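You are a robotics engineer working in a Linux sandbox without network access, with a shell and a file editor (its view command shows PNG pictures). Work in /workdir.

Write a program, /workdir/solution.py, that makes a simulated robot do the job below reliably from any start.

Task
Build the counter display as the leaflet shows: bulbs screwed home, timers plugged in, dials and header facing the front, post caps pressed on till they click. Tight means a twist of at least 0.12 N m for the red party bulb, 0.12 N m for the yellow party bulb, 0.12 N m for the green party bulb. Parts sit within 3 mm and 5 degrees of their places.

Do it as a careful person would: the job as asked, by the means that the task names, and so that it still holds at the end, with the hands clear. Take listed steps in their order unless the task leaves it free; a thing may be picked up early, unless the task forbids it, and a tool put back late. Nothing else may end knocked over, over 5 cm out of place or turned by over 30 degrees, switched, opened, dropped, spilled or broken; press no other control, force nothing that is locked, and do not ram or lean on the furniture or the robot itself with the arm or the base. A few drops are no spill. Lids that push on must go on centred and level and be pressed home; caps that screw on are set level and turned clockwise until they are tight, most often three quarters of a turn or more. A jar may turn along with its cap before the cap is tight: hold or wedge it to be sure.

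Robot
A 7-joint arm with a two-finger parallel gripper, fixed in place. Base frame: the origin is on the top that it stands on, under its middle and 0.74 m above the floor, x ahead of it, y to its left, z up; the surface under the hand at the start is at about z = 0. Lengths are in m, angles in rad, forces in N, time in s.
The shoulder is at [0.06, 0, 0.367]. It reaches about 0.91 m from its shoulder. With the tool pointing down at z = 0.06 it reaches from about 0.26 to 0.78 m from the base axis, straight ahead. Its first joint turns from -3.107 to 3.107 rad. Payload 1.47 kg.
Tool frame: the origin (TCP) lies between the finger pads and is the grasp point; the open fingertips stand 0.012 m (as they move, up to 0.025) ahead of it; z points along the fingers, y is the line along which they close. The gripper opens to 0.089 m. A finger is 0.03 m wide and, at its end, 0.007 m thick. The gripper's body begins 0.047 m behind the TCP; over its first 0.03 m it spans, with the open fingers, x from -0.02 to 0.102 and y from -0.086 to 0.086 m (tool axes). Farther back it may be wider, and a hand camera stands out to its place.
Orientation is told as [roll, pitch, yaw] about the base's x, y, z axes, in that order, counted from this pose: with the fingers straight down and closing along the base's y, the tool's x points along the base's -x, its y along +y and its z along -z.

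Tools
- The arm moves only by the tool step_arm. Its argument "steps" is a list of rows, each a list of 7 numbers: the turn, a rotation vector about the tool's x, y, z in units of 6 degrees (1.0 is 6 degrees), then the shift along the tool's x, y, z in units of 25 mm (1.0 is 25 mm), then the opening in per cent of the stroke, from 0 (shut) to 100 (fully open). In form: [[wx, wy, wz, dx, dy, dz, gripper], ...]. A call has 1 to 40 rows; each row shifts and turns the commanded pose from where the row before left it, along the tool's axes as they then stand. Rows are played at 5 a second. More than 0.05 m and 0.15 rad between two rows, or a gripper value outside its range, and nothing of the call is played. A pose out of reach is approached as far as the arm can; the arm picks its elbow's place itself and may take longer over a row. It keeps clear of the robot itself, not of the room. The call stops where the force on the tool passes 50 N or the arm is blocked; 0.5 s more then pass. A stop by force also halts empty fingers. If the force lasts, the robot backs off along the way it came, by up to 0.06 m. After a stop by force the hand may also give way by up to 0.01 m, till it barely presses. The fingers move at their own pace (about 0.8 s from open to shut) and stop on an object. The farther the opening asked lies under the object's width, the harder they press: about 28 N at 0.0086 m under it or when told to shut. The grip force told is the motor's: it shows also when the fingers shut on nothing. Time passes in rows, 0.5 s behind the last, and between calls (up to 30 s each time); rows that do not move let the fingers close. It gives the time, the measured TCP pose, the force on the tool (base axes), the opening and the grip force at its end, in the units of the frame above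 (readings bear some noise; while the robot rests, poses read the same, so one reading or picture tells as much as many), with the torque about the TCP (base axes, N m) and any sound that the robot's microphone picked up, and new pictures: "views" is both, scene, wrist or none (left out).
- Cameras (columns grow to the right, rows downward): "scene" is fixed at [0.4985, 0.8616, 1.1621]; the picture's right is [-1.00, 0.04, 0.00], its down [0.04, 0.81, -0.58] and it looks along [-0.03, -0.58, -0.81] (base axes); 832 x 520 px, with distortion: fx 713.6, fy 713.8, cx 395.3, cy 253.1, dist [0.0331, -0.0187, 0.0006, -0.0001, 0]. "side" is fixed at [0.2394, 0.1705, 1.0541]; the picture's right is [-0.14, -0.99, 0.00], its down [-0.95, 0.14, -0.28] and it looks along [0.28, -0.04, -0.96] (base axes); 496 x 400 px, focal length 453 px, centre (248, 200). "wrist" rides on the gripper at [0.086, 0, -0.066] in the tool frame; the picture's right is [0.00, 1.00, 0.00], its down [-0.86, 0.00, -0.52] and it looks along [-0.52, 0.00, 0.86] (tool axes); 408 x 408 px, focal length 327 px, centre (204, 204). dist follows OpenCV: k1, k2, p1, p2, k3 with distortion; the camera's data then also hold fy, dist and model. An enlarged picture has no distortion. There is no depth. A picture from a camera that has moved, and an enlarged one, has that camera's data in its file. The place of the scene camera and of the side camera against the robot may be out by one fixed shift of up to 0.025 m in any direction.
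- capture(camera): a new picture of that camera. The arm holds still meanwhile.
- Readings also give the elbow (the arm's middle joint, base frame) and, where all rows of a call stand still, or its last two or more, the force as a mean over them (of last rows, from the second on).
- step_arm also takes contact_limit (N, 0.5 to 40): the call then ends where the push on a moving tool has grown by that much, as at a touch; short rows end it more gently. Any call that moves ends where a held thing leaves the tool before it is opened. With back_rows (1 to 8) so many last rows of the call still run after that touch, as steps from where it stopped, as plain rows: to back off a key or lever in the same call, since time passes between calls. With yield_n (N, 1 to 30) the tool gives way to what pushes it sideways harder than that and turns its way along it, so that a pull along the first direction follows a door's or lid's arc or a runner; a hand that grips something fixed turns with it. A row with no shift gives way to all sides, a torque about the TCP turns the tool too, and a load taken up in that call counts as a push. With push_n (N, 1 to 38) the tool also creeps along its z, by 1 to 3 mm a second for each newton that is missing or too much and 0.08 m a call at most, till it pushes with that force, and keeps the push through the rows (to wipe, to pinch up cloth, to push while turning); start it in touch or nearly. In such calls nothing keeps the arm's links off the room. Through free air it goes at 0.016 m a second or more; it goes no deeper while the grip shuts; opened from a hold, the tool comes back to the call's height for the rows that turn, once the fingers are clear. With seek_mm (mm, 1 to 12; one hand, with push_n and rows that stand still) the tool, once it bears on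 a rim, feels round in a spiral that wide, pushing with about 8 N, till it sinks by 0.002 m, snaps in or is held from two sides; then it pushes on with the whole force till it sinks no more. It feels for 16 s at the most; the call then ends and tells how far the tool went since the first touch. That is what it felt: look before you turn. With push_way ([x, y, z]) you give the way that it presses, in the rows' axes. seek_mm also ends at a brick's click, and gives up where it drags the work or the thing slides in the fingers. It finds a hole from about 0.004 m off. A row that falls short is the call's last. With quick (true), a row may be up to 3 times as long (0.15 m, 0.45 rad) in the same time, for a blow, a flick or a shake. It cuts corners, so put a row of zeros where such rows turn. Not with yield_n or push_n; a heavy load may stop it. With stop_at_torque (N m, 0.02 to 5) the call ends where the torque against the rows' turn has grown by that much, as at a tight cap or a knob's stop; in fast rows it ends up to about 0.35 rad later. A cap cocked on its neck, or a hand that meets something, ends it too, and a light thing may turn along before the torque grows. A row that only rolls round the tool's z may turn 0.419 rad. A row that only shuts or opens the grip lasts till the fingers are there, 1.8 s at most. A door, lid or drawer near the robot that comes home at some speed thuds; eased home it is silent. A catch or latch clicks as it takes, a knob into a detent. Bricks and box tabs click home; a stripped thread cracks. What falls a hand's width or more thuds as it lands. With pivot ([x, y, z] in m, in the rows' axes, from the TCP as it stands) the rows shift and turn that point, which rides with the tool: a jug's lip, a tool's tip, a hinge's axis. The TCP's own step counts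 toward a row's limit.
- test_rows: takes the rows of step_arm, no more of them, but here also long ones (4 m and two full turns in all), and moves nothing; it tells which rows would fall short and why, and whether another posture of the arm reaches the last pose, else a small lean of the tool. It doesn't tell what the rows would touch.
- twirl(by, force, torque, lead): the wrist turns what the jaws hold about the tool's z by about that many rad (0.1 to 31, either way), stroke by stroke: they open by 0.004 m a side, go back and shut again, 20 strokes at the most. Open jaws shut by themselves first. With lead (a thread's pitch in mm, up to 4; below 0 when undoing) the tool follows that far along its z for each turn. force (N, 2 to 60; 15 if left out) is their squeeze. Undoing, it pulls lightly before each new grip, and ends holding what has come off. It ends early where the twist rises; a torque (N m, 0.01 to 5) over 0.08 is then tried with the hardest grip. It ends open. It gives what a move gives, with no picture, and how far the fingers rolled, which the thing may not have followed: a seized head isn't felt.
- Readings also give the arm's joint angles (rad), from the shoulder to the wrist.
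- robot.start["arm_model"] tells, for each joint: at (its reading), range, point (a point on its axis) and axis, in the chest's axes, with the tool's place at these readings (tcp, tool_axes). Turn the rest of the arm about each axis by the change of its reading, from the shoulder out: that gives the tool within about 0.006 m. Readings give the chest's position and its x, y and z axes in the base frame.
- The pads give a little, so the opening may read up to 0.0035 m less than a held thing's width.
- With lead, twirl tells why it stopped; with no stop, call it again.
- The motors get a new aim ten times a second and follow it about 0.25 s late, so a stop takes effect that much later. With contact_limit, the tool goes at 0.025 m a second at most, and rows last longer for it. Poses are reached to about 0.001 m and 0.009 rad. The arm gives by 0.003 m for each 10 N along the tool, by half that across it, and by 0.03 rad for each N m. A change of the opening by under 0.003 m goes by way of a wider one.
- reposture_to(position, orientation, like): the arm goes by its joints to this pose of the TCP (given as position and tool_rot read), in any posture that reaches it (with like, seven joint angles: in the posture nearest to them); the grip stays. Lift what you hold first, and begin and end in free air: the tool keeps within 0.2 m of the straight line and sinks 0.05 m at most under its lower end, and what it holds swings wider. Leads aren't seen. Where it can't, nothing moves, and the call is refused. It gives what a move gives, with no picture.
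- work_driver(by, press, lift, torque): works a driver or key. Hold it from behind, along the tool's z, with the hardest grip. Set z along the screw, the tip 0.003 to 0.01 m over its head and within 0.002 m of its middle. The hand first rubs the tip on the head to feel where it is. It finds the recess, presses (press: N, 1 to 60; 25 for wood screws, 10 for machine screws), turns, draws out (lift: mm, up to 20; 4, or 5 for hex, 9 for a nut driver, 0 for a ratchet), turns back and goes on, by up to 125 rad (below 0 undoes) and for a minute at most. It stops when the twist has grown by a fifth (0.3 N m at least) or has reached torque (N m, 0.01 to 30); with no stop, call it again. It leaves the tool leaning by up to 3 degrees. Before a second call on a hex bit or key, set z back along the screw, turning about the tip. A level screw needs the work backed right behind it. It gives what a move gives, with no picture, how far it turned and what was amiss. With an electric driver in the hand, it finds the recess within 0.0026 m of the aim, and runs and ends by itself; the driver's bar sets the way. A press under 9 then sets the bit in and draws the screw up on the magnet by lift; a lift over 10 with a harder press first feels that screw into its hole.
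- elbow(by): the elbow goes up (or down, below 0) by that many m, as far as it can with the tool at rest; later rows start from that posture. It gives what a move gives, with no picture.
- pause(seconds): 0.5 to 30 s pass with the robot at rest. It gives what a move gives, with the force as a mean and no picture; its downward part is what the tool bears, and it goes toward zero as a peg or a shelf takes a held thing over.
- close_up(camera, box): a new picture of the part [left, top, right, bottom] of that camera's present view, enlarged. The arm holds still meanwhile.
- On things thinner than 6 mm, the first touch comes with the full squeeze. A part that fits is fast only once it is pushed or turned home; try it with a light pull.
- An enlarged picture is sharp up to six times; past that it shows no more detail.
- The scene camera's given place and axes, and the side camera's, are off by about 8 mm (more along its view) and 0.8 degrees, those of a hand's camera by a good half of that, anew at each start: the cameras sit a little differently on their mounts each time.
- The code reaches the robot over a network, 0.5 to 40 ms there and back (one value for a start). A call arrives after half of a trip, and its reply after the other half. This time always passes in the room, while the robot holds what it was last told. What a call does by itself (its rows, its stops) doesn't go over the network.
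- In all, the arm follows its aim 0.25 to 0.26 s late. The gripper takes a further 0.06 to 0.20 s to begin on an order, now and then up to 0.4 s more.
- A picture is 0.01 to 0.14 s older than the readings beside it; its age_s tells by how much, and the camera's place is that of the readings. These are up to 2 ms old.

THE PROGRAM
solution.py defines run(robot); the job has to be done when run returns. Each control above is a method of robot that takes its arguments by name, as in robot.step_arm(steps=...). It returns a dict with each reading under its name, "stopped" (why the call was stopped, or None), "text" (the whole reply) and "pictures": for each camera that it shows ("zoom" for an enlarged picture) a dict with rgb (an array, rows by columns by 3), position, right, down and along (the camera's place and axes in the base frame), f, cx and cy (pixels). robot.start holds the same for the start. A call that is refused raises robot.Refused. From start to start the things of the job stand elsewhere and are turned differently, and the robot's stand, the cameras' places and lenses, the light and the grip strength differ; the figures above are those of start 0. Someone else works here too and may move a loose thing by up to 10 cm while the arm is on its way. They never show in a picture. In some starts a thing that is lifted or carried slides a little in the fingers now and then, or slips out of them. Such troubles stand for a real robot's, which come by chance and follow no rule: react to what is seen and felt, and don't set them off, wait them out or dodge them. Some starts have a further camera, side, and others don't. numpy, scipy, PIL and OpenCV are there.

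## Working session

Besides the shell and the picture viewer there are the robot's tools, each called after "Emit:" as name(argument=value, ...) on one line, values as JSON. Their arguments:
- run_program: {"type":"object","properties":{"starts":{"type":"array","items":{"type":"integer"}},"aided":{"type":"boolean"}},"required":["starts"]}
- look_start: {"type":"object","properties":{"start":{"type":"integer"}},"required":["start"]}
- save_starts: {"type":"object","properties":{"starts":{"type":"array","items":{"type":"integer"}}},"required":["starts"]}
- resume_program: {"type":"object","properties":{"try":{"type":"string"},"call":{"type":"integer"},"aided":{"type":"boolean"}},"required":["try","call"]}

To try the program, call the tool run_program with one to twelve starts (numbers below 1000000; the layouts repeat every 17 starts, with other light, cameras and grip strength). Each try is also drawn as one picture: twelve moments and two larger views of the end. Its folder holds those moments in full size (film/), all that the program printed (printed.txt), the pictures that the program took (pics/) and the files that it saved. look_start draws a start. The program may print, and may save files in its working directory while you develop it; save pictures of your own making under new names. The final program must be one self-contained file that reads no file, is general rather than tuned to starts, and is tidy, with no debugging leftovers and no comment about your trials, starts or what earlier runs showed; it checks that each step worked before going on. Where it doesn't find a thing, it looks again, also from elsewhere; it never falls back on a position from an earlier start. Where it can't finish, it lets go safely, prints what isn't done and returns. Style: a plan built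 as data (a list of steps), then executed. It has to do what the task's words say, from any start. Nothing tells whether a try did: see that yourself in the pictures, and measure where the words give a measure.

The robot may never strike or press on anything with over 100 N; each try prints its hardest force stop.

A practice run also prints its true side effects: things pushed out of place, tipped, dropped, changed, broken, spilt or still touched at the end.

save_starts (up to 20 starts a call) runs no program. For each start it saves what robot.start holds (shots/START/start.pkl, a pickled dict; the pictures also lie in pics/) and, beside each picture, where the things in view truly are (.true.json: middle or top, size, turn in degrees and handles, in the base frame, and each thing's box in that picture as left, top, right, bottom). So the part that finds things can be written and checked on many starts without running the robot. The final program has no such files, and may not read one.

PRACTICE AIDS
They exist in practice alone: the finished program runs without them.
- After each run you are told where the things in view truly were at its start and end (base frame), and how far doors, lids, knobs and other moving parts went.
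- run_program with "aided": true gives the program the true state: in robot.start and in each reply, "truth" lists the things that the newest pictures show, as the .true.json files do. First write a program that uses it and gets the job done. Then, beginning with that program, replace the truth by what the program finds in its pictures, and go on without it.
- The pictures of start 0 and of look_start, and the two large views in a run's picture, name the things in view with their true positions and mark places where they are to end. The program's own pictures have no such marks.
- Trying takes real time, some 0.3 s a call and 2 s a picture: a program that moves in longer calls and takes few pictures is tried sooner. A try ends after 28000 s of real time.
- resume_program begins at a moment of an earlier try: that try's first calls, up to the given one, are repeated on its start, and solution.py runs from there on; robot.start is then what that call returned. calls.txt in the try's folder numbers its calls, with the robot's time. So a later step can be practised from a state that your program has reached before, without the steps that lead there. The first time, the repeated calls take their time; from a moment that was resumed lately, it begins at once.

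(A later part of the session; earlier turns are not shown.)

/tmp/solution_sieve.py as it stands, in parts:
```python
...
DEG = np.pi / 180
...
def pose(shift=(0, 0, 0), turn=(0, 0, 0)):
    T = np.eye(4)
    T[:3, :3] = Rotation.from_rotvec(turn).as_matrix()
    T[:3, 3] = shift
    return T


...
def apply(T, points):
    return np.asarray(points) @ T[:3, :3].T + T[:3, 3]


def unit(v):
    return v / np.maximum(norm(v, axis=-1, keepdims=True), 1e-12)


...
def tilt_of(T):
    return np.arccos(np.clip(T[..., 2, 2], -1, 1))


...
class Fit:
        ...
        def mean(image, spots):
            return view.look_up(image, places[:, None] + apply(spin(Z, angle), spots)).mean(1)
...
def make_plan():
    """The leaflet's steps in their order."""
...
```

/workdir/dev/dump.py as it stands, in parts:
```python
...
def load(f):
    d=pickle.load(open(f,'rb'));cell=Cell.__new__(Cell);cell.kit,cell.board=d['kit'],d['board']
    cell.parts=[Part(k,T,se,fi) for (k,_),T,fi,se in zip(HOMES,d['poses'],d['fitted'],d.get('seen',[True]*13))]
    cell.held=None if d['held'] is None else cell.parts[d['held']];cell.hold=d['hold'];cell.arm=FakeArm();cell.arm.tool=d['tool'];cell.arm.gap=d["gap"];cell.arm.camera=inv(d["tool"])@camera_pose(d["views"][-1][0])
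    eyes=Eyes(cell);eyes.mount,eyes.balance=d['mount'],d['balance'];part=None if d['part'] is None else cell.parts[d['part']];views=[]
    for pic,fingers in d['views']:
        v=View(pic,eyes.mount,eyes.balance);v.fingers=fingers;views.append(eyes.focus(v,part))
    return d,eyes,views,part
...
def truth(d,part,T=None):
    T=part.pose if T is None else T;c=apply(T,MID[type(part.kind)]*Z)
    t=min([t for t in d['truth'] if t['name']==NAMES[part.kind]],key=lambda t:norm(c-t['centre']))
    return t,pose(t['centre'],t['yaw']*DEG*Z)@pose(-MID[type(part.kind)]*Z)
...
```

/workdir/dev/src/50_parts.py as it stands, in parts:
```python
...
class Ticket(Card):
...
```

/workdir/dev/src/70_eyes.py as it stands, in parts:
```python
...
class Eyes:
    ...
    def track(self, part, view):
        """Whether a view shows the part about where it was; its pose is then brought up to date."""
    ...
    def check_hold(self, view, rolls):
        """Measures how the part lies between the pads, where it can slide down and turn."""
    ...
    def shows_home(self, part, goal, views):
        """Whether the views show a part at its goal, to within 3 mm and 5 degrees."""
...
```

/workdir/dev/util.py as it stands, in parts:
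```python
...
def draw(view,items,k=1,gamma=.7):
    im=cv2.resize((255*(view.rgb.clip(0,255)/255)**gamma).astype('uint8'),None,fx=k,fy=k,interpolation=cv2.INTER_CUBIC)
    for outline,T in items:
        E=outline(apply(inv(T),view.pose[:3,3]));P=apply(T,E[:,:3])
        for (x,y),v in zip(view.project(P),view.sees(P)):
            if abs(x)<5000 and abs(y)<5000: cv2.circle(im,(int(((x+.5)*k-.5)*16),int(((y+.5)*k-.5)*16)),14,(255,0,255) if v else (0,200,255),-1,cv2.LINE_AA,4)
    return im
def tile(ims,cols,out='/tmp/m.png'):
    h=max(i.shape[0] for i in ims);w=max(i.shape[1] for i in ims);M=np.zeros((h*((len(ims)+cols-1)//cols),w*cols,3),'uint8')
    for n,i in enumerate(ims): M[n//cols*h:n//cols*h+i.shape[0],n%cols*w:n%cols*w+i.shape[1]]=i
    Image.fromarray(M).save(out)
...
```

```bash
cd /workdir; sed -n 80,280p dev/src/30_vision.py
```

```text
        across = np.eye(3) - np.outer(way, way)
        normal, known = normal + across, known + across @ eye
    return np.linalg.solve(normal, known)


# An edge is a row of 13 numbers: a point, the edge's direction there, a direction that leads out of the shape, the
# mix of red, green and blue that is stronger inside than outside, and 1 if that mix may just as well be weaker.
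NO_EDGES = np.zeros((0, 13))


def edges(points, along, outward, mix, either=0):
    count = len(points)
    return np.hstack([np.broadcast_to(part, (count, width))
                      for part, width in ((points, 3), (along, 3), (outward, 3), (mix, 3), (either, 1))])


def line(a, b, outward, mix, count, trim=0.12, either=0):
    a, b = np.array(a, float), np.array(b, float)
    return edges(a + np.linspace(trim, 1 - trim, count)[:, None] * (b - a), unit(b - a), outward, mix, either)


def ring(centre, radius, mix, count, normal=Z, either=0):
    first = unit(np.cross(normal, X if abs(normal[0]) < 0.9 else Y))
    angles = np.arange(count)[:, None] * 2 * np.pi / count
    outward = np.cos(angles) * first + np.sin(angles) * np.cross(normal, first)
    return edges(np.add(centre, radius * outward), np.cross(normal, outward), outward, mix, either)


def frame(centre, half_x, half_y, mix, count, trim=0.15):
    """The four sides of a level rectangle."""
    return np.vstack([line(np.add(centre, out - along), np.add(centre, out + along), unit(out), mix, count, trim)
                      for out, along in ((half_x * X, half_y * Y), (-half_x * X, half_y * Y),
                                         (half_y * Y, half_x * X), (-half_y * Y, half_x * X))])


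def skyline(rim, eye):
    """Those edges of a top face whose side wall is turned away from the eye."""
    return rim[((rim[:, :3] - eye) * rim[:, 6:9]).sum(1) > -0.01]


def near_side(rim, eye):
    return rim[(unit(eye - rim[:, :3]) * rim[:, 6:9]).sum(1) > 0.1]


def ball_outline(centre, radius, eye, mix, count):
    way, distance = unit(eye - centre), norm(eye - centre)
    return ring(centre + way * radius ** 2 / distance, radius * np.sqrt(1 - (radius / distance) ** 2), mix, count, way)


def cone_outline(foot, head, eye, mix, count, either=0):
    """The two flanks of a cone round the z axis, given by its height and radius at either end."""
    (z0, r0), (z1, r1) = foot, head
    slope = (r1 - r0) / (z1 - z0)
    share = (r0 + slope * (eye[2] - z0)) / max(norm(eye[:2]), 1e-6)
    if abs(share) >= 1:
        return NO_EDGES
    sides = [apply(spin(Z, azimuth(eye) + way * np.arccos(share)), X) for way in (-1, 1)]
    return np.vstack([line(r0 * side + z0 * Z, r1 * side + z1 * Z, side - slope * Z, mix, count, either=either)
                      for side in sides])


def placed(T, shape):
    return np.hstack([apply(T, shape[:, :3]), shape[:, 3:6] @ T[:3, :3].T, shape[:, 6:9] @ T[:3, :3].T, shape[:, 9:]])


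def box_outline(centre, half, eye, mix, spacing, rounding=0.0, either=0):
    """The silhouette of a box; `half` includes the rounding."""
    found, axes, half = [NO_EDGES], np.eye(3), np.array(half, float)
    for i, j, k in ((0, 1, 2), (1, 2, 0), (2, 0, 1)):
        for a, b in itertools.product((-1, 1), repeat=2):
            corner = np.add(centre, a * (half[j] - rounding) * axes[j] + b * (half[k] - rounding) * axes[k])
            way = eye - corner
            if (a * way[j] > rounding) != (b * way[k] > rounding):
                outward = unit(np.cross(axes[i], way))
                outward *= np.sign(outward @ (a * axes[j] + b * axes[k]))
                middle, reach = corner + rounding * outward, (half[i] - rounding) * axes[i]
                count = int(np.clip(2 * half[i] / spacing, 2, 24))
                found.append(line(middle - reach, middle + reach, outward, mix, count, max(0.3 / count, 0.04), either))
    return np.vstack(found)


def edge_pixels(view, shape, T):
    """Pixels of the edges of a shape that stands at T in the camera's frame, and their outward normals."""
    at = view.pixels(apply(T, shape[:, :3]))
    along = view.pixels(apply(T, shape[:, :3] + 1e-4 * shape[:, 3:6])) - at
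    outward = view.pixels(apply(T, shape[:, :3] + 1e-4 * shape[:, 6:9])) - at
    normals = unit(along[:, ::-1] * (1, -1))
    return at, normals * np.sign((normals * outward).sum(1))[:, None]


def contrasts(view, shape, at, normals, reach):
    """How strong an edge of the right kind is at each offset along the normals."""
    step = max(0.5, reach / 16)
    count = int(np.ceil(reach / step)) + 4
    offsets = np.arange(-count, count + 1) * step
    spots = at[:, None, None] + offsets[:, None, None] * normals[:, None, None] \
        + np.array([-1.2, 0, 1.2])[:, None] * (normals[:, ::-1] * (1, -1))[:, None, None]
    colours = view.colours(spots).mean(2)
    slope = -gaussian_filter1d(np.einsum('nkc,nc->nk', colours, shape[:, 9:12]), 1.6, axis=1, order=1) / step
    slope = np.where(shape[:, 12:] > 0, np.abs(slope), slope) * view.inside(spots[:, :, 1])
    level = 12 + colours.mean((1, 2))[:, None]
    return offsets[3:-3], (slope * max(1, step) / level)[:, 3:-3]


def best_shift(view, shape, at, normals, reach, steps=14):
    """The shift of the whole outline, in pixels, that lays it best on the picture's edges, and how well."""
    step = max(1.0, reach / steps)
    span = np.arange(-reach, reach + step / 2, step)
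    shifts = np.stack(np.meshgrid(span, span), -1).reshape(-1, 2)
    spots, across = at[:, None] + shifts, (1.0 + step / 2) * normals[:, None]
    inner, outer = view.colours(spots - across), view.colours(spots + across)
    step_down = np.einsum('nkc,nc->nk', inner - outer, shape[:, 9:12]) / (12 + (inner + outer).mean(-1) / 2)
    step_down = np.where(shape[:, 12:] > 0, np.abs(step_down), step_down) * view.inside(spots)
    scores = np.clip(step_down, -0.1, 0.25).mean(0)
    return shifts[scores.argmax()], scores.max()


def match_edges(view, outline, T, reach, slide=0.0):
    """Visible edge points of a shape at T in the camera's frame, their matches in the picture, and which are good."""
    shape = outline(inv(T)[:3, 3])
    shape = shape[view.sees(apply(view.pose @ T, shape[:, :3]))]
    if len(shape) < 4:
        return np.zeros((0, 3)), np.zeros((0, 2)), np.zeros((0, 2)), np.zeros(0, bool)
    at, normals = edge_pixels(view, shape, T)
    scale = view.focal[0] / np.median(apply(T, shape[:, :3])[:, 2])
    if slide:
        at = at + best_shift(view, shape, at, normals, slide * scale)[0]
    offsets, strength = contrasts(view, shape, at, normals, max(1.5, reach * scale))
    peaks = (strength[:, 1:-1] >= strength[:, :-2]) & (strength[:, 1:-1] >= strength[:, 2:])
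    best = (strength[:, 1:-1] * peaks * (1 - 0.5 * (offsets[1:-1] / offsets[-1]) ** 2)).argmax(1)
    rows = np.arange(len(best))
    before, top, after = (strength[rows, best + i] for i in range(3))
    fraction = np.clip(0.5 * (before - after) / np.minimum(before - 2 * top + after, -1e-9), -0.5, 0.5)
    offset = offsets[best + 1] + fraction * (offsets[1] - offsets[0])
    return shape[:, :3], at + offset[:, None] * normals, normals, peaks[rows, best] & (top > 0.015)


@dataclass
class Fit:
    """Fitted parameters, the number of edges in view, and how many of them the pictures bear out."""
    values: np.ndarray
    tried: int
    count: int

    @property
    def support(self):
        return self.count / max(self.tried, 1)

    @property
    def merit(self):
        return self.count * self.support


def fit(terms, spread, reaches, slide=0.0):
    """Parameters, starting from zero with the given spread, that lay outlines on pictures.

    A term is a view, an outline, and a function from the parameters to the shape's pose in that camera's frame.
    """
    spread = np.array(spread, float)
    values, tweak = np.zeros(len(spread)), np.eye(len(spread)) * 1e-6
    for turn, reach in enumerate(reaches):
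        matches = [match_edges(view, outline, place(values), reach, slide if turn == 0 else 0)
                   for view, outline, place in terms]
        good = np.concatenate([match[3] for match in matches])
        metres = np.concatenate([apply(place(values), match[0])[:, 2] / view.focal[0]
                                 for (view, _, place), match in zip(terms, matches)])
        noise = np.hypot(0.3, 6e-5 / metres)

        def misses(trial):
            return np.concatenate([((view.pixels(apply(place(trial), points)) - found) * normals).sum(1)
                                   for (view, _, place), (points, found, normals, _) in zip(terms, matches)])

        miss = misses(values)
        slopes = np.array([misses(values + change) - miss for change in tweak]).T * 1e6
        step = np.zeros(len(spread))
        for softness in ((8, 3, 1, 1) if turn == 0 and slide else (2, 1, 1, 1)):
            weights = good / noise ** 2 / (1 + ((miss + slopes @ step) / softness / (noise + 0.2 * reach / metres)) ** 2)
            normal = (slopes.T * weights) @ slopes + np.diag(spread ** -2)
            step = -np.linalg.solve(normal, (slopes.T * weights) @ miss + values / spread ** 2)
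        values = values + step
    close = good & (np.abs(miss + slopes @ step) < 3 * noise)
    return Fit(values, len(close), int(close.sum()))


def nudge(values):
    return pose(values[:3], values[3:6])


def fit_pose(views, outline, guess, shift, turn, reaches, slide=0.0, pivot=None):
    """The pose near the guess that fits the views; `shift` and `turn` are its spreads in the pivot's frame."""
    pivot = guess if pivot is None else pivot
    rest = inv(pivot) @ guess
    terms = [(view, outline, lambda values, seen=inv(view.pose) @ pivot: seen @ nudge(values) @ rest) for view in views]
    result = fit(terms, np.r_[np.broadcast_to(shift, 3), np.broadcast_to(turn, 3)], reaches, slide)
    return pivot @ nudge(result.values) @ rest, result


def ramp(values, low, high):
    return np.clip((values - low) / (high - low), 0, 1)
```

```bash
cd /workdir/dev; export OMP_NUM_THREADS=1; cat > t_tmp.py <<'EOF'
from dump import *
fs=sorted(glob.glob('/workdir/runs/03[13]_start*/d*_hold[567].pkl'))
ims=[]
for f in fs:
    d,eyes,views,part=load(f)
    eyes.view=lambda box=None:views[-1]
    h0=d['hold'];eyes.check_hold(views[0],(0,));T=d['tool']@eyes.cell.hold
    t,G=truth(d,part,T);e=d['tool'][:3,:3].T@(apply(T,.018*Z)-t['centre'])*1000
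    eye=apply(inv(T),views[0].pose[:3,3])
    print(f[14:],'lean %.0f'%(np.arcsin(d['tool'][2,0])/DEG),'err tool',e.round(1),'tilt %.1f/%d'%(tilt_of(T)/DEG,t['tilt']),'eye',(1000*eye).round())
    if len(ims)<6 and ('start82' in f or 'start71' in f) and tilt_of(T)<.3: ims.append(draw(views[-1],[(part.kind.outline,T)],1.5))
tile(ims,3)
EOF
python t_tmp.py | grep -v "tilt [0-9][0-9]" | head -50
```

```text
031_start52/d0251_hold5.pkl lean -10 err tool [-1.  -0.4  0.4] tilt 1.9/2 eye [   7. -102.   88.]
031_start52/d0316_hold7.pkl lean 10 err tool [-1.   0.2  1.3] tilt 1.0/1 eye [  7. -74. 121.]
031_start55/d0309_hold7.pkl lean -20 err tool [-1.1 -0.6  0.7] tilt 3.0/2 eye [ -1. 107.  64.]
031_start61/d0253_hold5.pkl lean 10 err tool [-0.3  0.3  0.8] tilt 0.3/1 eye [ -0.  67. 106.]
031_start61/d0307_hold7.pkl lean -10 err tool [-0.9  0.2  0.5] tilt 1.4/2 eye [-0. 93. 77.]
031_start62/d0252_hold5.pkl lean 10 err tool [-0.4 -1.1  1.1] tilt 1.0/2 eye [  2.  77. 127.]
031_start63/d0254_hold5.pkl lean -10 err tool [-1.1  0.2  1.1] tilt 1.1/1 eye [  -3. -104.   86.]
031_start63/d0304_hold7.pkl lean -10 err tool [-1.3 -1.   0.5] tilt 2.4/3 eye [  3. 105.  83.]
031_start64/d0264_hold5.pkl lean 10 err tool [-0.6 -0.1  0.5] tilt 0.4/1 eye [  2.  73. 120.]
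031_start64/d0316_hold7.pkl lean -10 err tool [-0.5  0.6  0.1] tilt 2.1/2 eye [  2. 103.  86.]
031_start65/d0250_hold5.pkl lean -30 err tool [-1.5  0.3  0.3] tilt 2.9/3 eye [ -1. 130.  57.]
031_start65/d0275_hold5.pkl lean -30 err tool [-1.3  0.3  0.4] tilt 2.6/2 eye [ -1. 128.  60.]
031_start65/d0300_hold5.pkl lean -30 err tool [-1.7  0.5  0.6] tilt 1.7/2 eye [ -1. 128.  60.]
031_start65/d0325_hold5.pkl lean -30 err tool [-1.5  0.5  0.9] tilt 2.8/2 eye [ -1. 127.  56.]
031_start65/d0350_hold5.pkl lean -30 err tool [-1.7  0.2  0.6] tilt 3.0/3 eye [ -0. 127.  55.]
031_start65/d0373_hold5.pkl lean -30 err tool [-2.1  0.1  0.8] tilt 2.3/2 eye [ -1. 128.  57.]
031_start65/d0396_hold5.pkl lean -30 err tool [-1.8  0.8  1.5] tilt 3.0/2 eye [ -1. 128.  56.]
031_start65/d0419_hold5.pkl lean -30 err tool [-1.6 -0.   0.7] tilt 1.9/1 eye [ -1. 126.  58.]
031_start65/d0446_hold6.pkl lean -20 err tool [-1.8  0.5  0.7] tilt 1.9/1 eye [ -1. 119.  74.]
031_start65/d0473_hold7.pkl lean -20 err tool [-2.   0.4  0.5] tilt 2.7/2 eye [ -1. 120.  74.]
031_start66/d0345_hold5.pkl lean 10 err tool [-1.5 -0.7  0.7] tilt 1.0/1 eye [ -1.  72. 124.]
031_start66/d0396_hold7.pkl lean -10 err tool [-1.3 -0.6  0.8] tilt 1.1/2 eye [ -0. 103.  96.]
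033_start69/d0246_hold5.pkl lean -10 err tool [-1.4 -1.3  0.7] tilt 1.8/2 eye [  4. -98.  87.]
033_start69/d0300_hold7.pkl lean -10 err tool [-0.9 -0.4  0.7] tilt 0.9/1 eye [-4. 94. 91.]
033_start70/d0306_hold7.pkl lean -20 err tool [-2.1  0.8  1.2] tilt 2.8/2 eye [  0. 106.  66.]
033_start71/d0278_hold5.pkl lean 10 err tool [-1.   0.7  1. ] tilt 0.8/2 eye [ -2.  74. 115.]
033_start71/d0328_hold7.pkl lean 10 err tool [-0.3 -0.9  1.3] tilt 0.7/1 eye [  3. -76. 114.]
033_start73/d0243_hold5.pkl lean -10 err tool [-0.2 -0.2  0.5] tilt 1.3/1 eye [   2. -106.   92.]
033_start74/d0249_hold5.pkl lean 10 err tool [-1.4  0.1  0.1] tilt 0.3/1 eye [  2.  72. 115.]
033_start80/d0255_hold5.pkl lean -10 err tool [-2.  -0.8  0.6] tilt 1.5/1 eye [   1. -101.   84.]
033_start80/d0307_hold7.pkl lean 10 err tool [-1.8 -0.2  1. ] tilt 0.9/1 eye [  1. -74. 117.]
033_start82/d0277_hold6.pkl lean -20 err tool [-0.7 -0.1  0.3] tilt 2.6/1 eye [ -4. 115.  67.]
033_start82/d0304_hold7.pkl lean -20 err tool [-1.   0.4  1.2] tilt 4.2/3 eye [ -3. 115.  65.]
033_start82/d0327_hold7.pkl lean -20 err tool [-0.8  0.   0.1] tilt 4.1/4 eye [ -3. 116.  68.]
```

View /tmp/m.png

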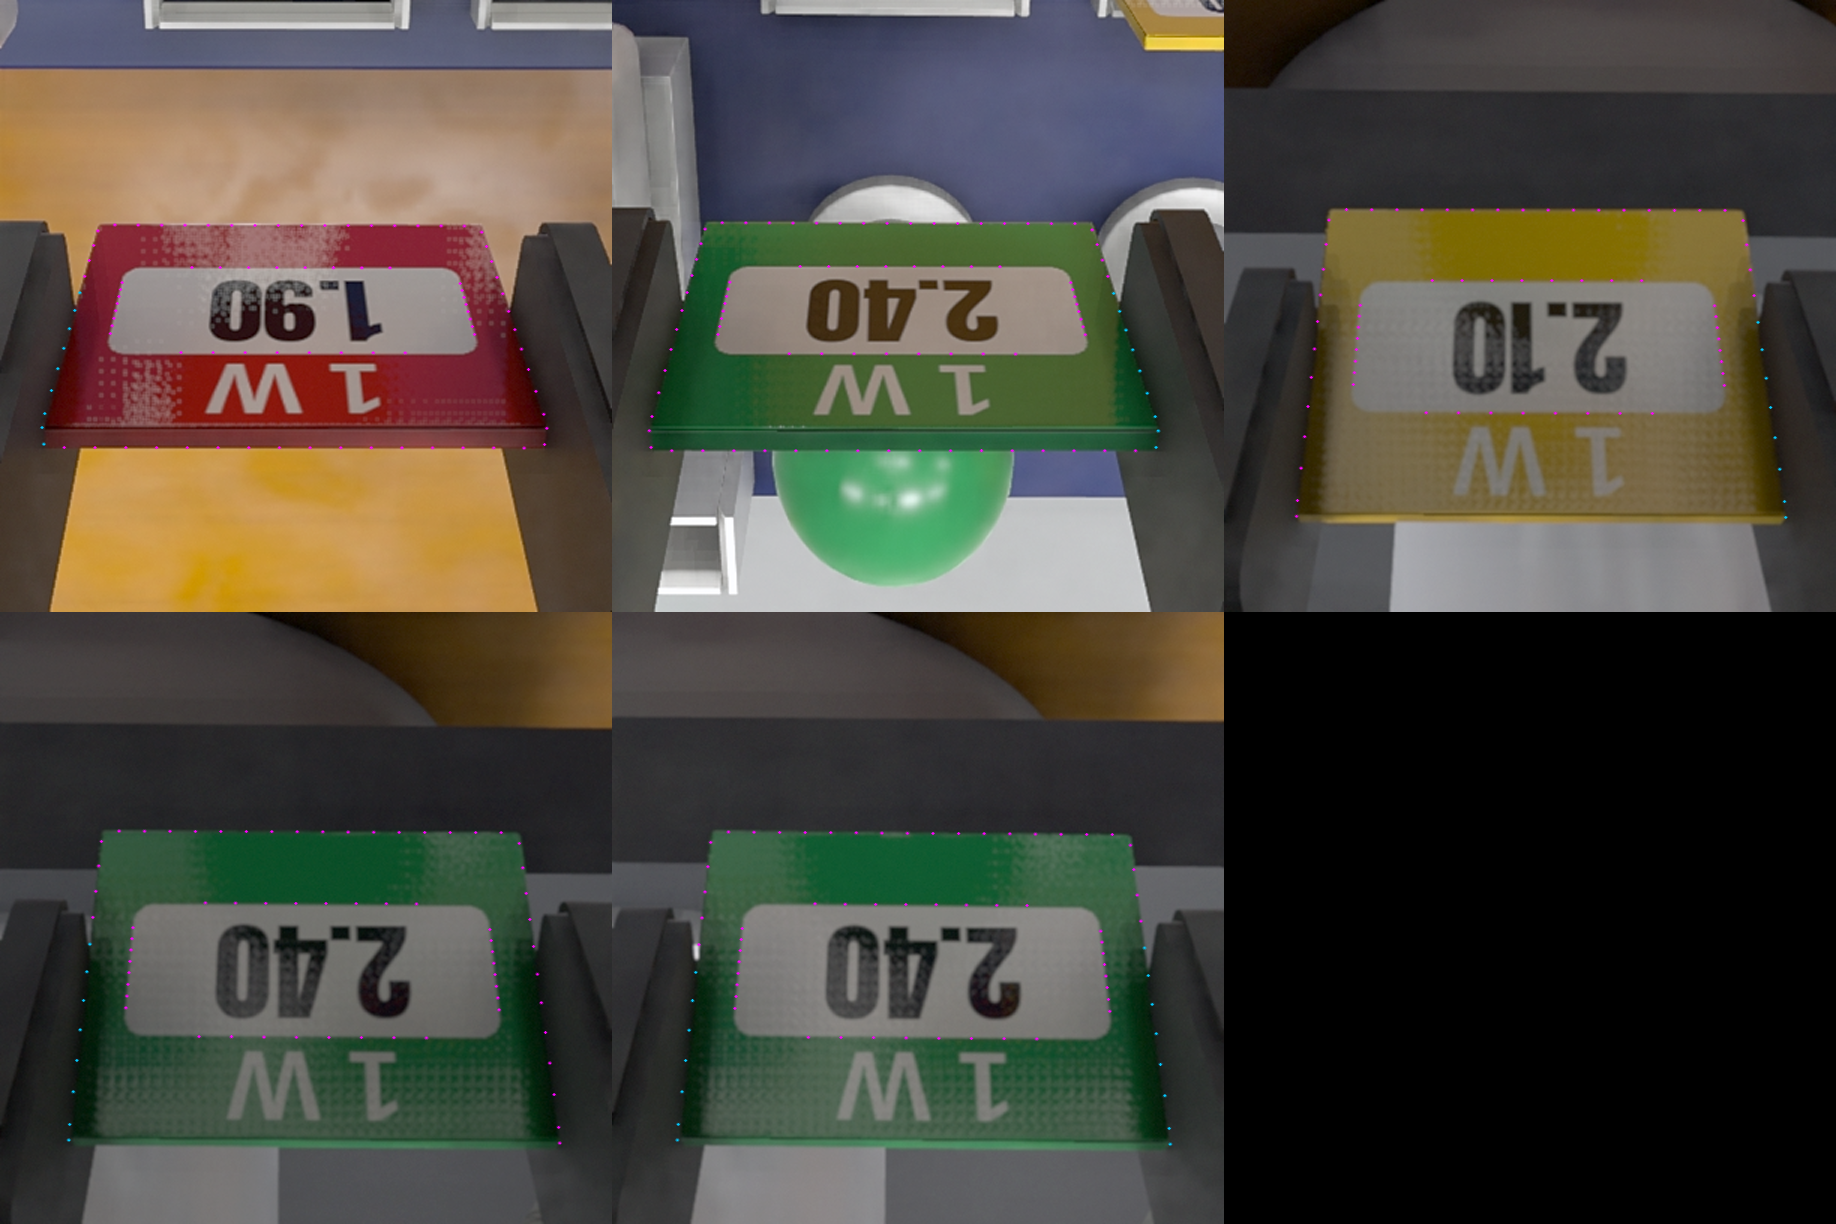

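```bash
cd /workdir/dev; export OMP_NUM_THREADS=1; cat > t_tmp.py <<'EOF'
from dump import *
from multiprocessing import Pool
old=Ticket.outline
def go(s):
    def outline(self,eye):
        sh=old(self,eye).copy();sh[:,:3]=self.anchor+(sh[:,:3]-self.anchor)*(s,1,s);return sh
    Ticket.outline=outline;out=[]
    for tag in ('hold','spot','confirm'):
        E=[]
        for f in sorted(glob.glob('/workdir/runs/03[13]_start*/d*_%s[567].pkl'%tag)):
            d,eyes,views,part=load(f)
            if tag=='hold':
                eyes.view=lambda box=None:views[-1];eyes.check_hold(views[0],(0,));T=d['tool']@eyes.cell.hold
            elif tag=='spot':
                if not eyes.track(part,views[0]): continue
                T=part.pose
            else:
                goal=min([st.goal(d['kit']) for st in make_plan() if st.kind is part.kind],key=lambda g:norm(g[:3,3]-part.pose[:3,3]));part.pose=goal
                if not eyes.shows_home(part,goal,views[:1]): continue
                T=part.pose
            t,G=truth(d,part,T);eye=apply(inv(T),views[0].pose[:3,3])
            if t['tilt']>5 or abs(unit(eye)[1])<.25 or norm(eye)>.32: continue
            e=T[:3,:3].T@(apply(T,.018*Z)-t['centre'])*1000;e[1]*=np.sign(eye[1])
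            E.append((*e,np.arcsin(T[2,1])/DEG*np.sign(eye[1]),t['tilt']))
        E=np.array(E);out.append('%s %s n %d mean %s sd %s'%(s,tag,len(E),E.mean(0),E.std(0)))
    return '\n'.join(out)
with Pool(2) as p: print(*p.map(go,(1,.993,.988,.983)),sep='\n')
EOF
python t_tmp.py
```

```text
1 hold n 34 mean [ 0.17 -1.28 -0.33  1.81  1.76] sd [0.54 0.62 0.55 1.06 0.77]
1 spot n 90 mean [ 0.06 -0.82 -0.18 -1.59  0.  ] sd [0.61 0.68 0.06 0.45 0.  ]
1 confirm n 63 mean [ 0.07 -0.06  0.39 -0.6   0.  ] sd [0.56 0.5  0.66 0.63 0.  ]
0.993 hold n 34 mean [ 0.17 -0.65  0.09  1.92  1.76] sd [0.54 0.54 0.44 1.17 0.77]
0.993 spot n 90 mean [ 0.08 -0.68 -0.06 -1.18  0.  ] sd [0.59 0.63 0.06 0.43 0.  ]
0.993 confirm n 63 mean [ 0.02 -0.    0.65 -0.65  0.  ] sd [0.57 0.48 0.56 0.47 0.  ]
0.988 hold n 34 mean [ 0.17 -0.21  0.38  2.01  1.76] sd [0.54 0.51 0.38 1.19 0.77]
0.988 spot n 90 mean [ 0.1  -0.56  0.04 -0.9   0.  ] sd [0.59 0.61 0.08 0.43 0.  ]
0.988 confirm n 63 mean [-0.01  0.04  0.82 -0.66  0.  ] sd [0.58 0.47 0.52 0.43 0.  ]
0.983 hold n 34 mean [0.18 0.27 0.68 2.05 1.76] sd [0.53 0.48 0.33 1.22 0.77]
0.983 spot n 90 mean [ 0.11 -0.44  0.13 -0.61  0.  ] sd [0.58 0.6  0.1  0.44 0.  ]
0.983 confirm n 62 mean [-0.05  0.08  0.97 -0.64  0.  ] sd [0.6  0.48 0.54 0.45 0.  ]
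```

```bash
cd /workdir; ls -d runs/0{1,2,3}*_start* | wc -l; for k in bulb timer ticket post header cap; do echo $k steps $(grep -h "^== .*$k" runs/0{2,3}*_start*/printed.txt | wc -l) lost $(grep -h "$k: the part has left" runs/0{2,3}*_start*/printed.txt | wc -l) slides $(grep -h "~slide.*$k" runs/0{2,3}*_start*/printed.txt | wc -l); done; grep -c "the part has left" runs/0{2,3}*_start*/printed.txt | grep -v ":0" | tr '\n' ' '; echo; ls -d runs/0{2,3}*_start* | tr '\n' ' ' | sed 's/runs\///g'
```

```text
69
bulb steps 98 lost 2 slides 8
timer steps 68 lost 8 slides 12
ticket steps 134 lost 14 slides 28
post steps 64 lost 7 slides 21
header steps 29 lost 0 slides 3
cap steps 58 lost 8 slides 9
runs/020_start14/printed.txt:1 runs/020_start2/printed.txt:1 runs/022_start0/printed.txt:3 runs/022_start14/printed.txt:4 runs/022_start2/printed.txt:3 runs/022_start3/printed.txt:5 runs/022_start6/printed.txt:4 runs/022_start7/printed.txt:5 runs/023_start19/printed.txt:2 runs/029_start48/printed.txt:2 runs/031_start61/printed.txt:1 runs/031_start64/printed.txt:3 runs/031_start66/printed.txt:2 runs/033_start70/printed.txt:2 runs/033_start82/printed.txt:1 
020_start13 020_start14 020_start2 020_start3 021_start14 021_start2 022_start0 022_start14 022_start2 022_start3 022_start6 022_start7 023_start17 023_start19 023_start20 023_start23 023_start24 023_start31 024_start24 025_start0 026_start34 026_start36 026_start37 026_start40 026_start41 026_start48 029_start34 029_start40 029_start41 029_start48 029_start53 029_start54 030_start51 030_start54 030_start57 030_start58 031_start52 031_start55 031_start61 031_start62 031_start63 031_start64 031_start65 031_start66 032_start65 033_start69 033_start70 033_start71 033_start73 033_start74 033_start75 033_start80 033_start82 
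```

```bash
cd /workdir; for r in 023 026 029 030 031 033; do for d in runs/${r}_start*; do echo "$(basename $d) slides $(grep -c '~slide' $d/printed.txt) lost: $(grep 'the part has left' $d/printed.txt | sed 's/: the part.*//; s/.* the //' | tr '\n' ',') moved $(grep -c '~moved' $d/printed.txt) $(tail -1 $d/printed.txt | sed 's/.*NOT DONE//' | cut -c1-90)"; done; done; grep -n -A12 "the part has left" runs/033_start70/printed.txt | cut -c1-160 | head -60
```

```text
023_start17 slides 0 lost:  moved 137  ['screw in the yellow bulb', 'slide in the header', 'press on the left cap', 'press on th
023_start19 slides 0 lost: left timer,left timer, moved 2  ['plug in the left timer', 'slot in the yellow ticket', 'slot in the green ticket'] [] ca
023_start20 slides 3 lost:  moved 1  ['stand up the left post'] ['Runaway()'] calls 810 real 3602 cpu 1001 pics 171
023_start23 slides 0 lost:  moved 2  ['stand up the left post', 'stand up the right post'] ['Runaway()'] calls 707 real 3600 c
023_start24 slides 0 lost:  moved 0  ['slot in the yellow ticket', 'press on the right cap'] [] calls 518 real 2494 cpu 455 pi
023_start31 slides 0 lost:  moved 0  ['slot in the red ticket', 'slot in the yellow ticket', 'slot in the green ticket', 'stan
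026_start34 slides 26 lost:  moved 0  [] [] calls 467 real 842 cpu 157 pics 78
026_start36 slides 2 lost:  moved 0  [] [] calls 442 real 807 cpu 150 pics 73
026_start37 slides 0 lost:  moved 0  [] [] calls 474 real 866 cpu 199 pics 84
026_start40 slides 2 lost:  moved 0  [] [] calls 470 real 822 cpu 150 pics 74
026_start41 slides 2 lost:  moved 2  [] [] calls 500 real 890 cpu 163 pics 82
026_start48 slides 4 lost:  moved 0  [] [] calls 621 real 1053 cpu 202 pics 110
029_start34 slides 0 lost:  moved 0  [] [] calls 95 real 261 cpu 75 pics 29
029_start40 slides 1 lost:  moved 0  [] [] calls 96 real 287 cpu 73 pics 27
029_start41 slides 0 lost:  moved 0  [] [] calls 96 real 267 cpu 67 pics 29
029_start48 slides 0 lost: yellow ticket,yellow ticket, moved 1  ['slot in the yellow ticket'] [] calls 324 real 550 cpu 148 pics 91
029_start53 slides 0 lost:  moved 0  [] [] calls 98 real 271 cpu 77 pics 29
029_start54 slides 2 lost:  moved 0  [] [] calls 102 real 298 cpu 93 pics 31
030_start51 slides 0 lost:  moved 0  [] [] calls 140 real 250 cpu 69 pics 30
030_start54 slides 0 lost:  moved 0  [] [] calls 158 real 346 cpu 140 pics 37
030_start57 slides 0 lost:  moved 0  [] [] calls 134 real 243 cpu 70 pics 28
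030_start58 slides 0 lost:  moved 0  ['slot in the red ticket'] [] calls 338 real 321 cpu 95 pics 46
031_start52 slides 1 lost:  moved 0  [] [] calls 449 real 1059 cpu 201 pics 76
031_start55 slides 1 lost:  moved 1  [] [] calls 473 real 1117 cpu 198 pics 78
031_start61 slides 1 lost: left post, moved 2  [] [] calls 460 real 1132 cpu 218 pics 79
031_start62 slides 2 lost:  moved 1  [] [] calls 458 real 1118 cpu 200 pics 77
031_start63 slides 0 lost:  moved 3  [] [] calls 550 real 1300 cpu 265 pics 99
031_start64 slides 3 lost: right post,right cap,right cap, moved 10  ['stand up the right post', 'press on the right cap'] ['Runaway()'] calls 901 real 2721 c
031_start65 slides 0 lost:  moved 1  [] [] calls 658 real 1526 cpu 236 pics 108
031_start66 slides 5 lost: left timer,right cap, moved 7  ['plug in the left timer', 'press on the right cap'] ['Runaway()'] calls 901 real 2944 cp
033_start69 slides 1 lost:  moved 0  [] [] calls 440 real 1044 cpu 229 pics 79
033_start70 slides 1 lost: right post,right cap, moved 2  [] [] calls 475 real 1075 cpu 230 pics 80
033_start71 slides 0 lost:  moved 0  [] [] calls 467 real 1137 cpu 281 pics 84
033_start73 slides 0 lost:  moved 0  [] [] calls 429 real 1025 cpu 215 pics 72
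033_start74 slides 0 lost:  moved 0  [] [] calls 452 real 1016 cpu 213 pics 74
033_start75 slides 0 lost:  moved 0  [] [] calls 431 real 945 cpu 190 pics 70
033_start80 slides 0 lost:  moved 0  [] [] calls 440 real 1038 cpu 228 pics 74
033_start82 slides 1 lost: green ticket, moved 6  ['slot in the green ticket', 'stand up the left post', 'stand up the right post', 'slide 
125:stand up the right post: the part has left the fingers
126- spot 354 grooved post False err [ 44.7 -13.8  -0.5] yaw -18 tilt 0.6/0 sup 0.06 n 5
127- study 354 - 358 grooved post True at [-37. 141.  35.] views 2 err [ 0.8  0.7 -0.5] yaw 0 tilt 0.0/0 sup 0.90 n 194 cpu 12
128- find 354 grooved post True err [ 0.8  0.7 -0.5] yaw 0 tilt 0.0/0 cpu 12.1
129- choose 360 lean 0 seat 0 roll 0 w 16 
130- spot 364 grooved post True err [ 0.4  0.4 -0.6] yaw 1 tilt 0.4/0 sup 0.75 n 69
131- hold 370 foot shift [ 1.8 -0.1  1.3] turn [ 0.1  1.4 -0. ] err [ 0.3 -0.4 -1.4] yaw 0 tilt 1.7/0 sup 0.66 n 75
132- sunk 375 34.4 of 35.0
133- confirm 380 True views 1 0.17 err [ 1.  -0.6 -1.8] yaw 1 tilt 0.3/0 true off [-1.5  0.4  0.5] sup 0.83 n 68
134-== slide in the header call 380 t=759
135- spot 382 header board True err [-0.2 -0.2 -0.2] yaw 0 tilt 0.4/0 sup 1.00 n 89
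136- choose 384 lean 0 seat 0 roll 0 w 3 
137- spot 387 header board True err [ 0.2 -0.2  0. ] yaw 0 tilt 0.1/0 sup 0.94 n 32
--
155:press on the right cap: the part has left the fingers
156- spot 440 post cap True err [ 0.9 -1.   0. ] yaw 1 tilt 0.0/0 sup 0.84 n 37
157- choose 442 lean 15 seat 15 roll 0 w 23 
158- spot 445 post cap True err [ 0.1 -0.7  0.1] yaw 0 tilt 0.0/0 sup 0.96 n 44
159- hold 452 foot shift [-0.1  0.3 -1.1] turn [-0.1  0.5  0.1] err [ 0.5 -0.9  0.4] yaw 0 tilt 0.3/3 sup 0.72 n 58
160-  ~heard 456 step_arm snap
161- sunk 456 8.3 of 9.0
162- confirm 460 True views 1 0.69 err [ 1.3 -0.9  1.2] yaw -2 tilt 2.7/0 true off [-1.6 -0.3 -0. ] sup 0.80 n 40
163-== look over call 460
164- confirm 468 True views 1 0.13 err [ 0.7  1.  -1.6] yaw 0 tilt 0.6/0 true off [-0.7 -1.1 -0. ] sup 1.00 n 68
165- confirm 472 True views 1 0.10 err [ 0.6  0.1 -0.1] yaw 0 tilt 0.5/0 true off [-0.7 -0.2 -0. ] sup 0.97 n 66
166-                                                                                                                                                            
```

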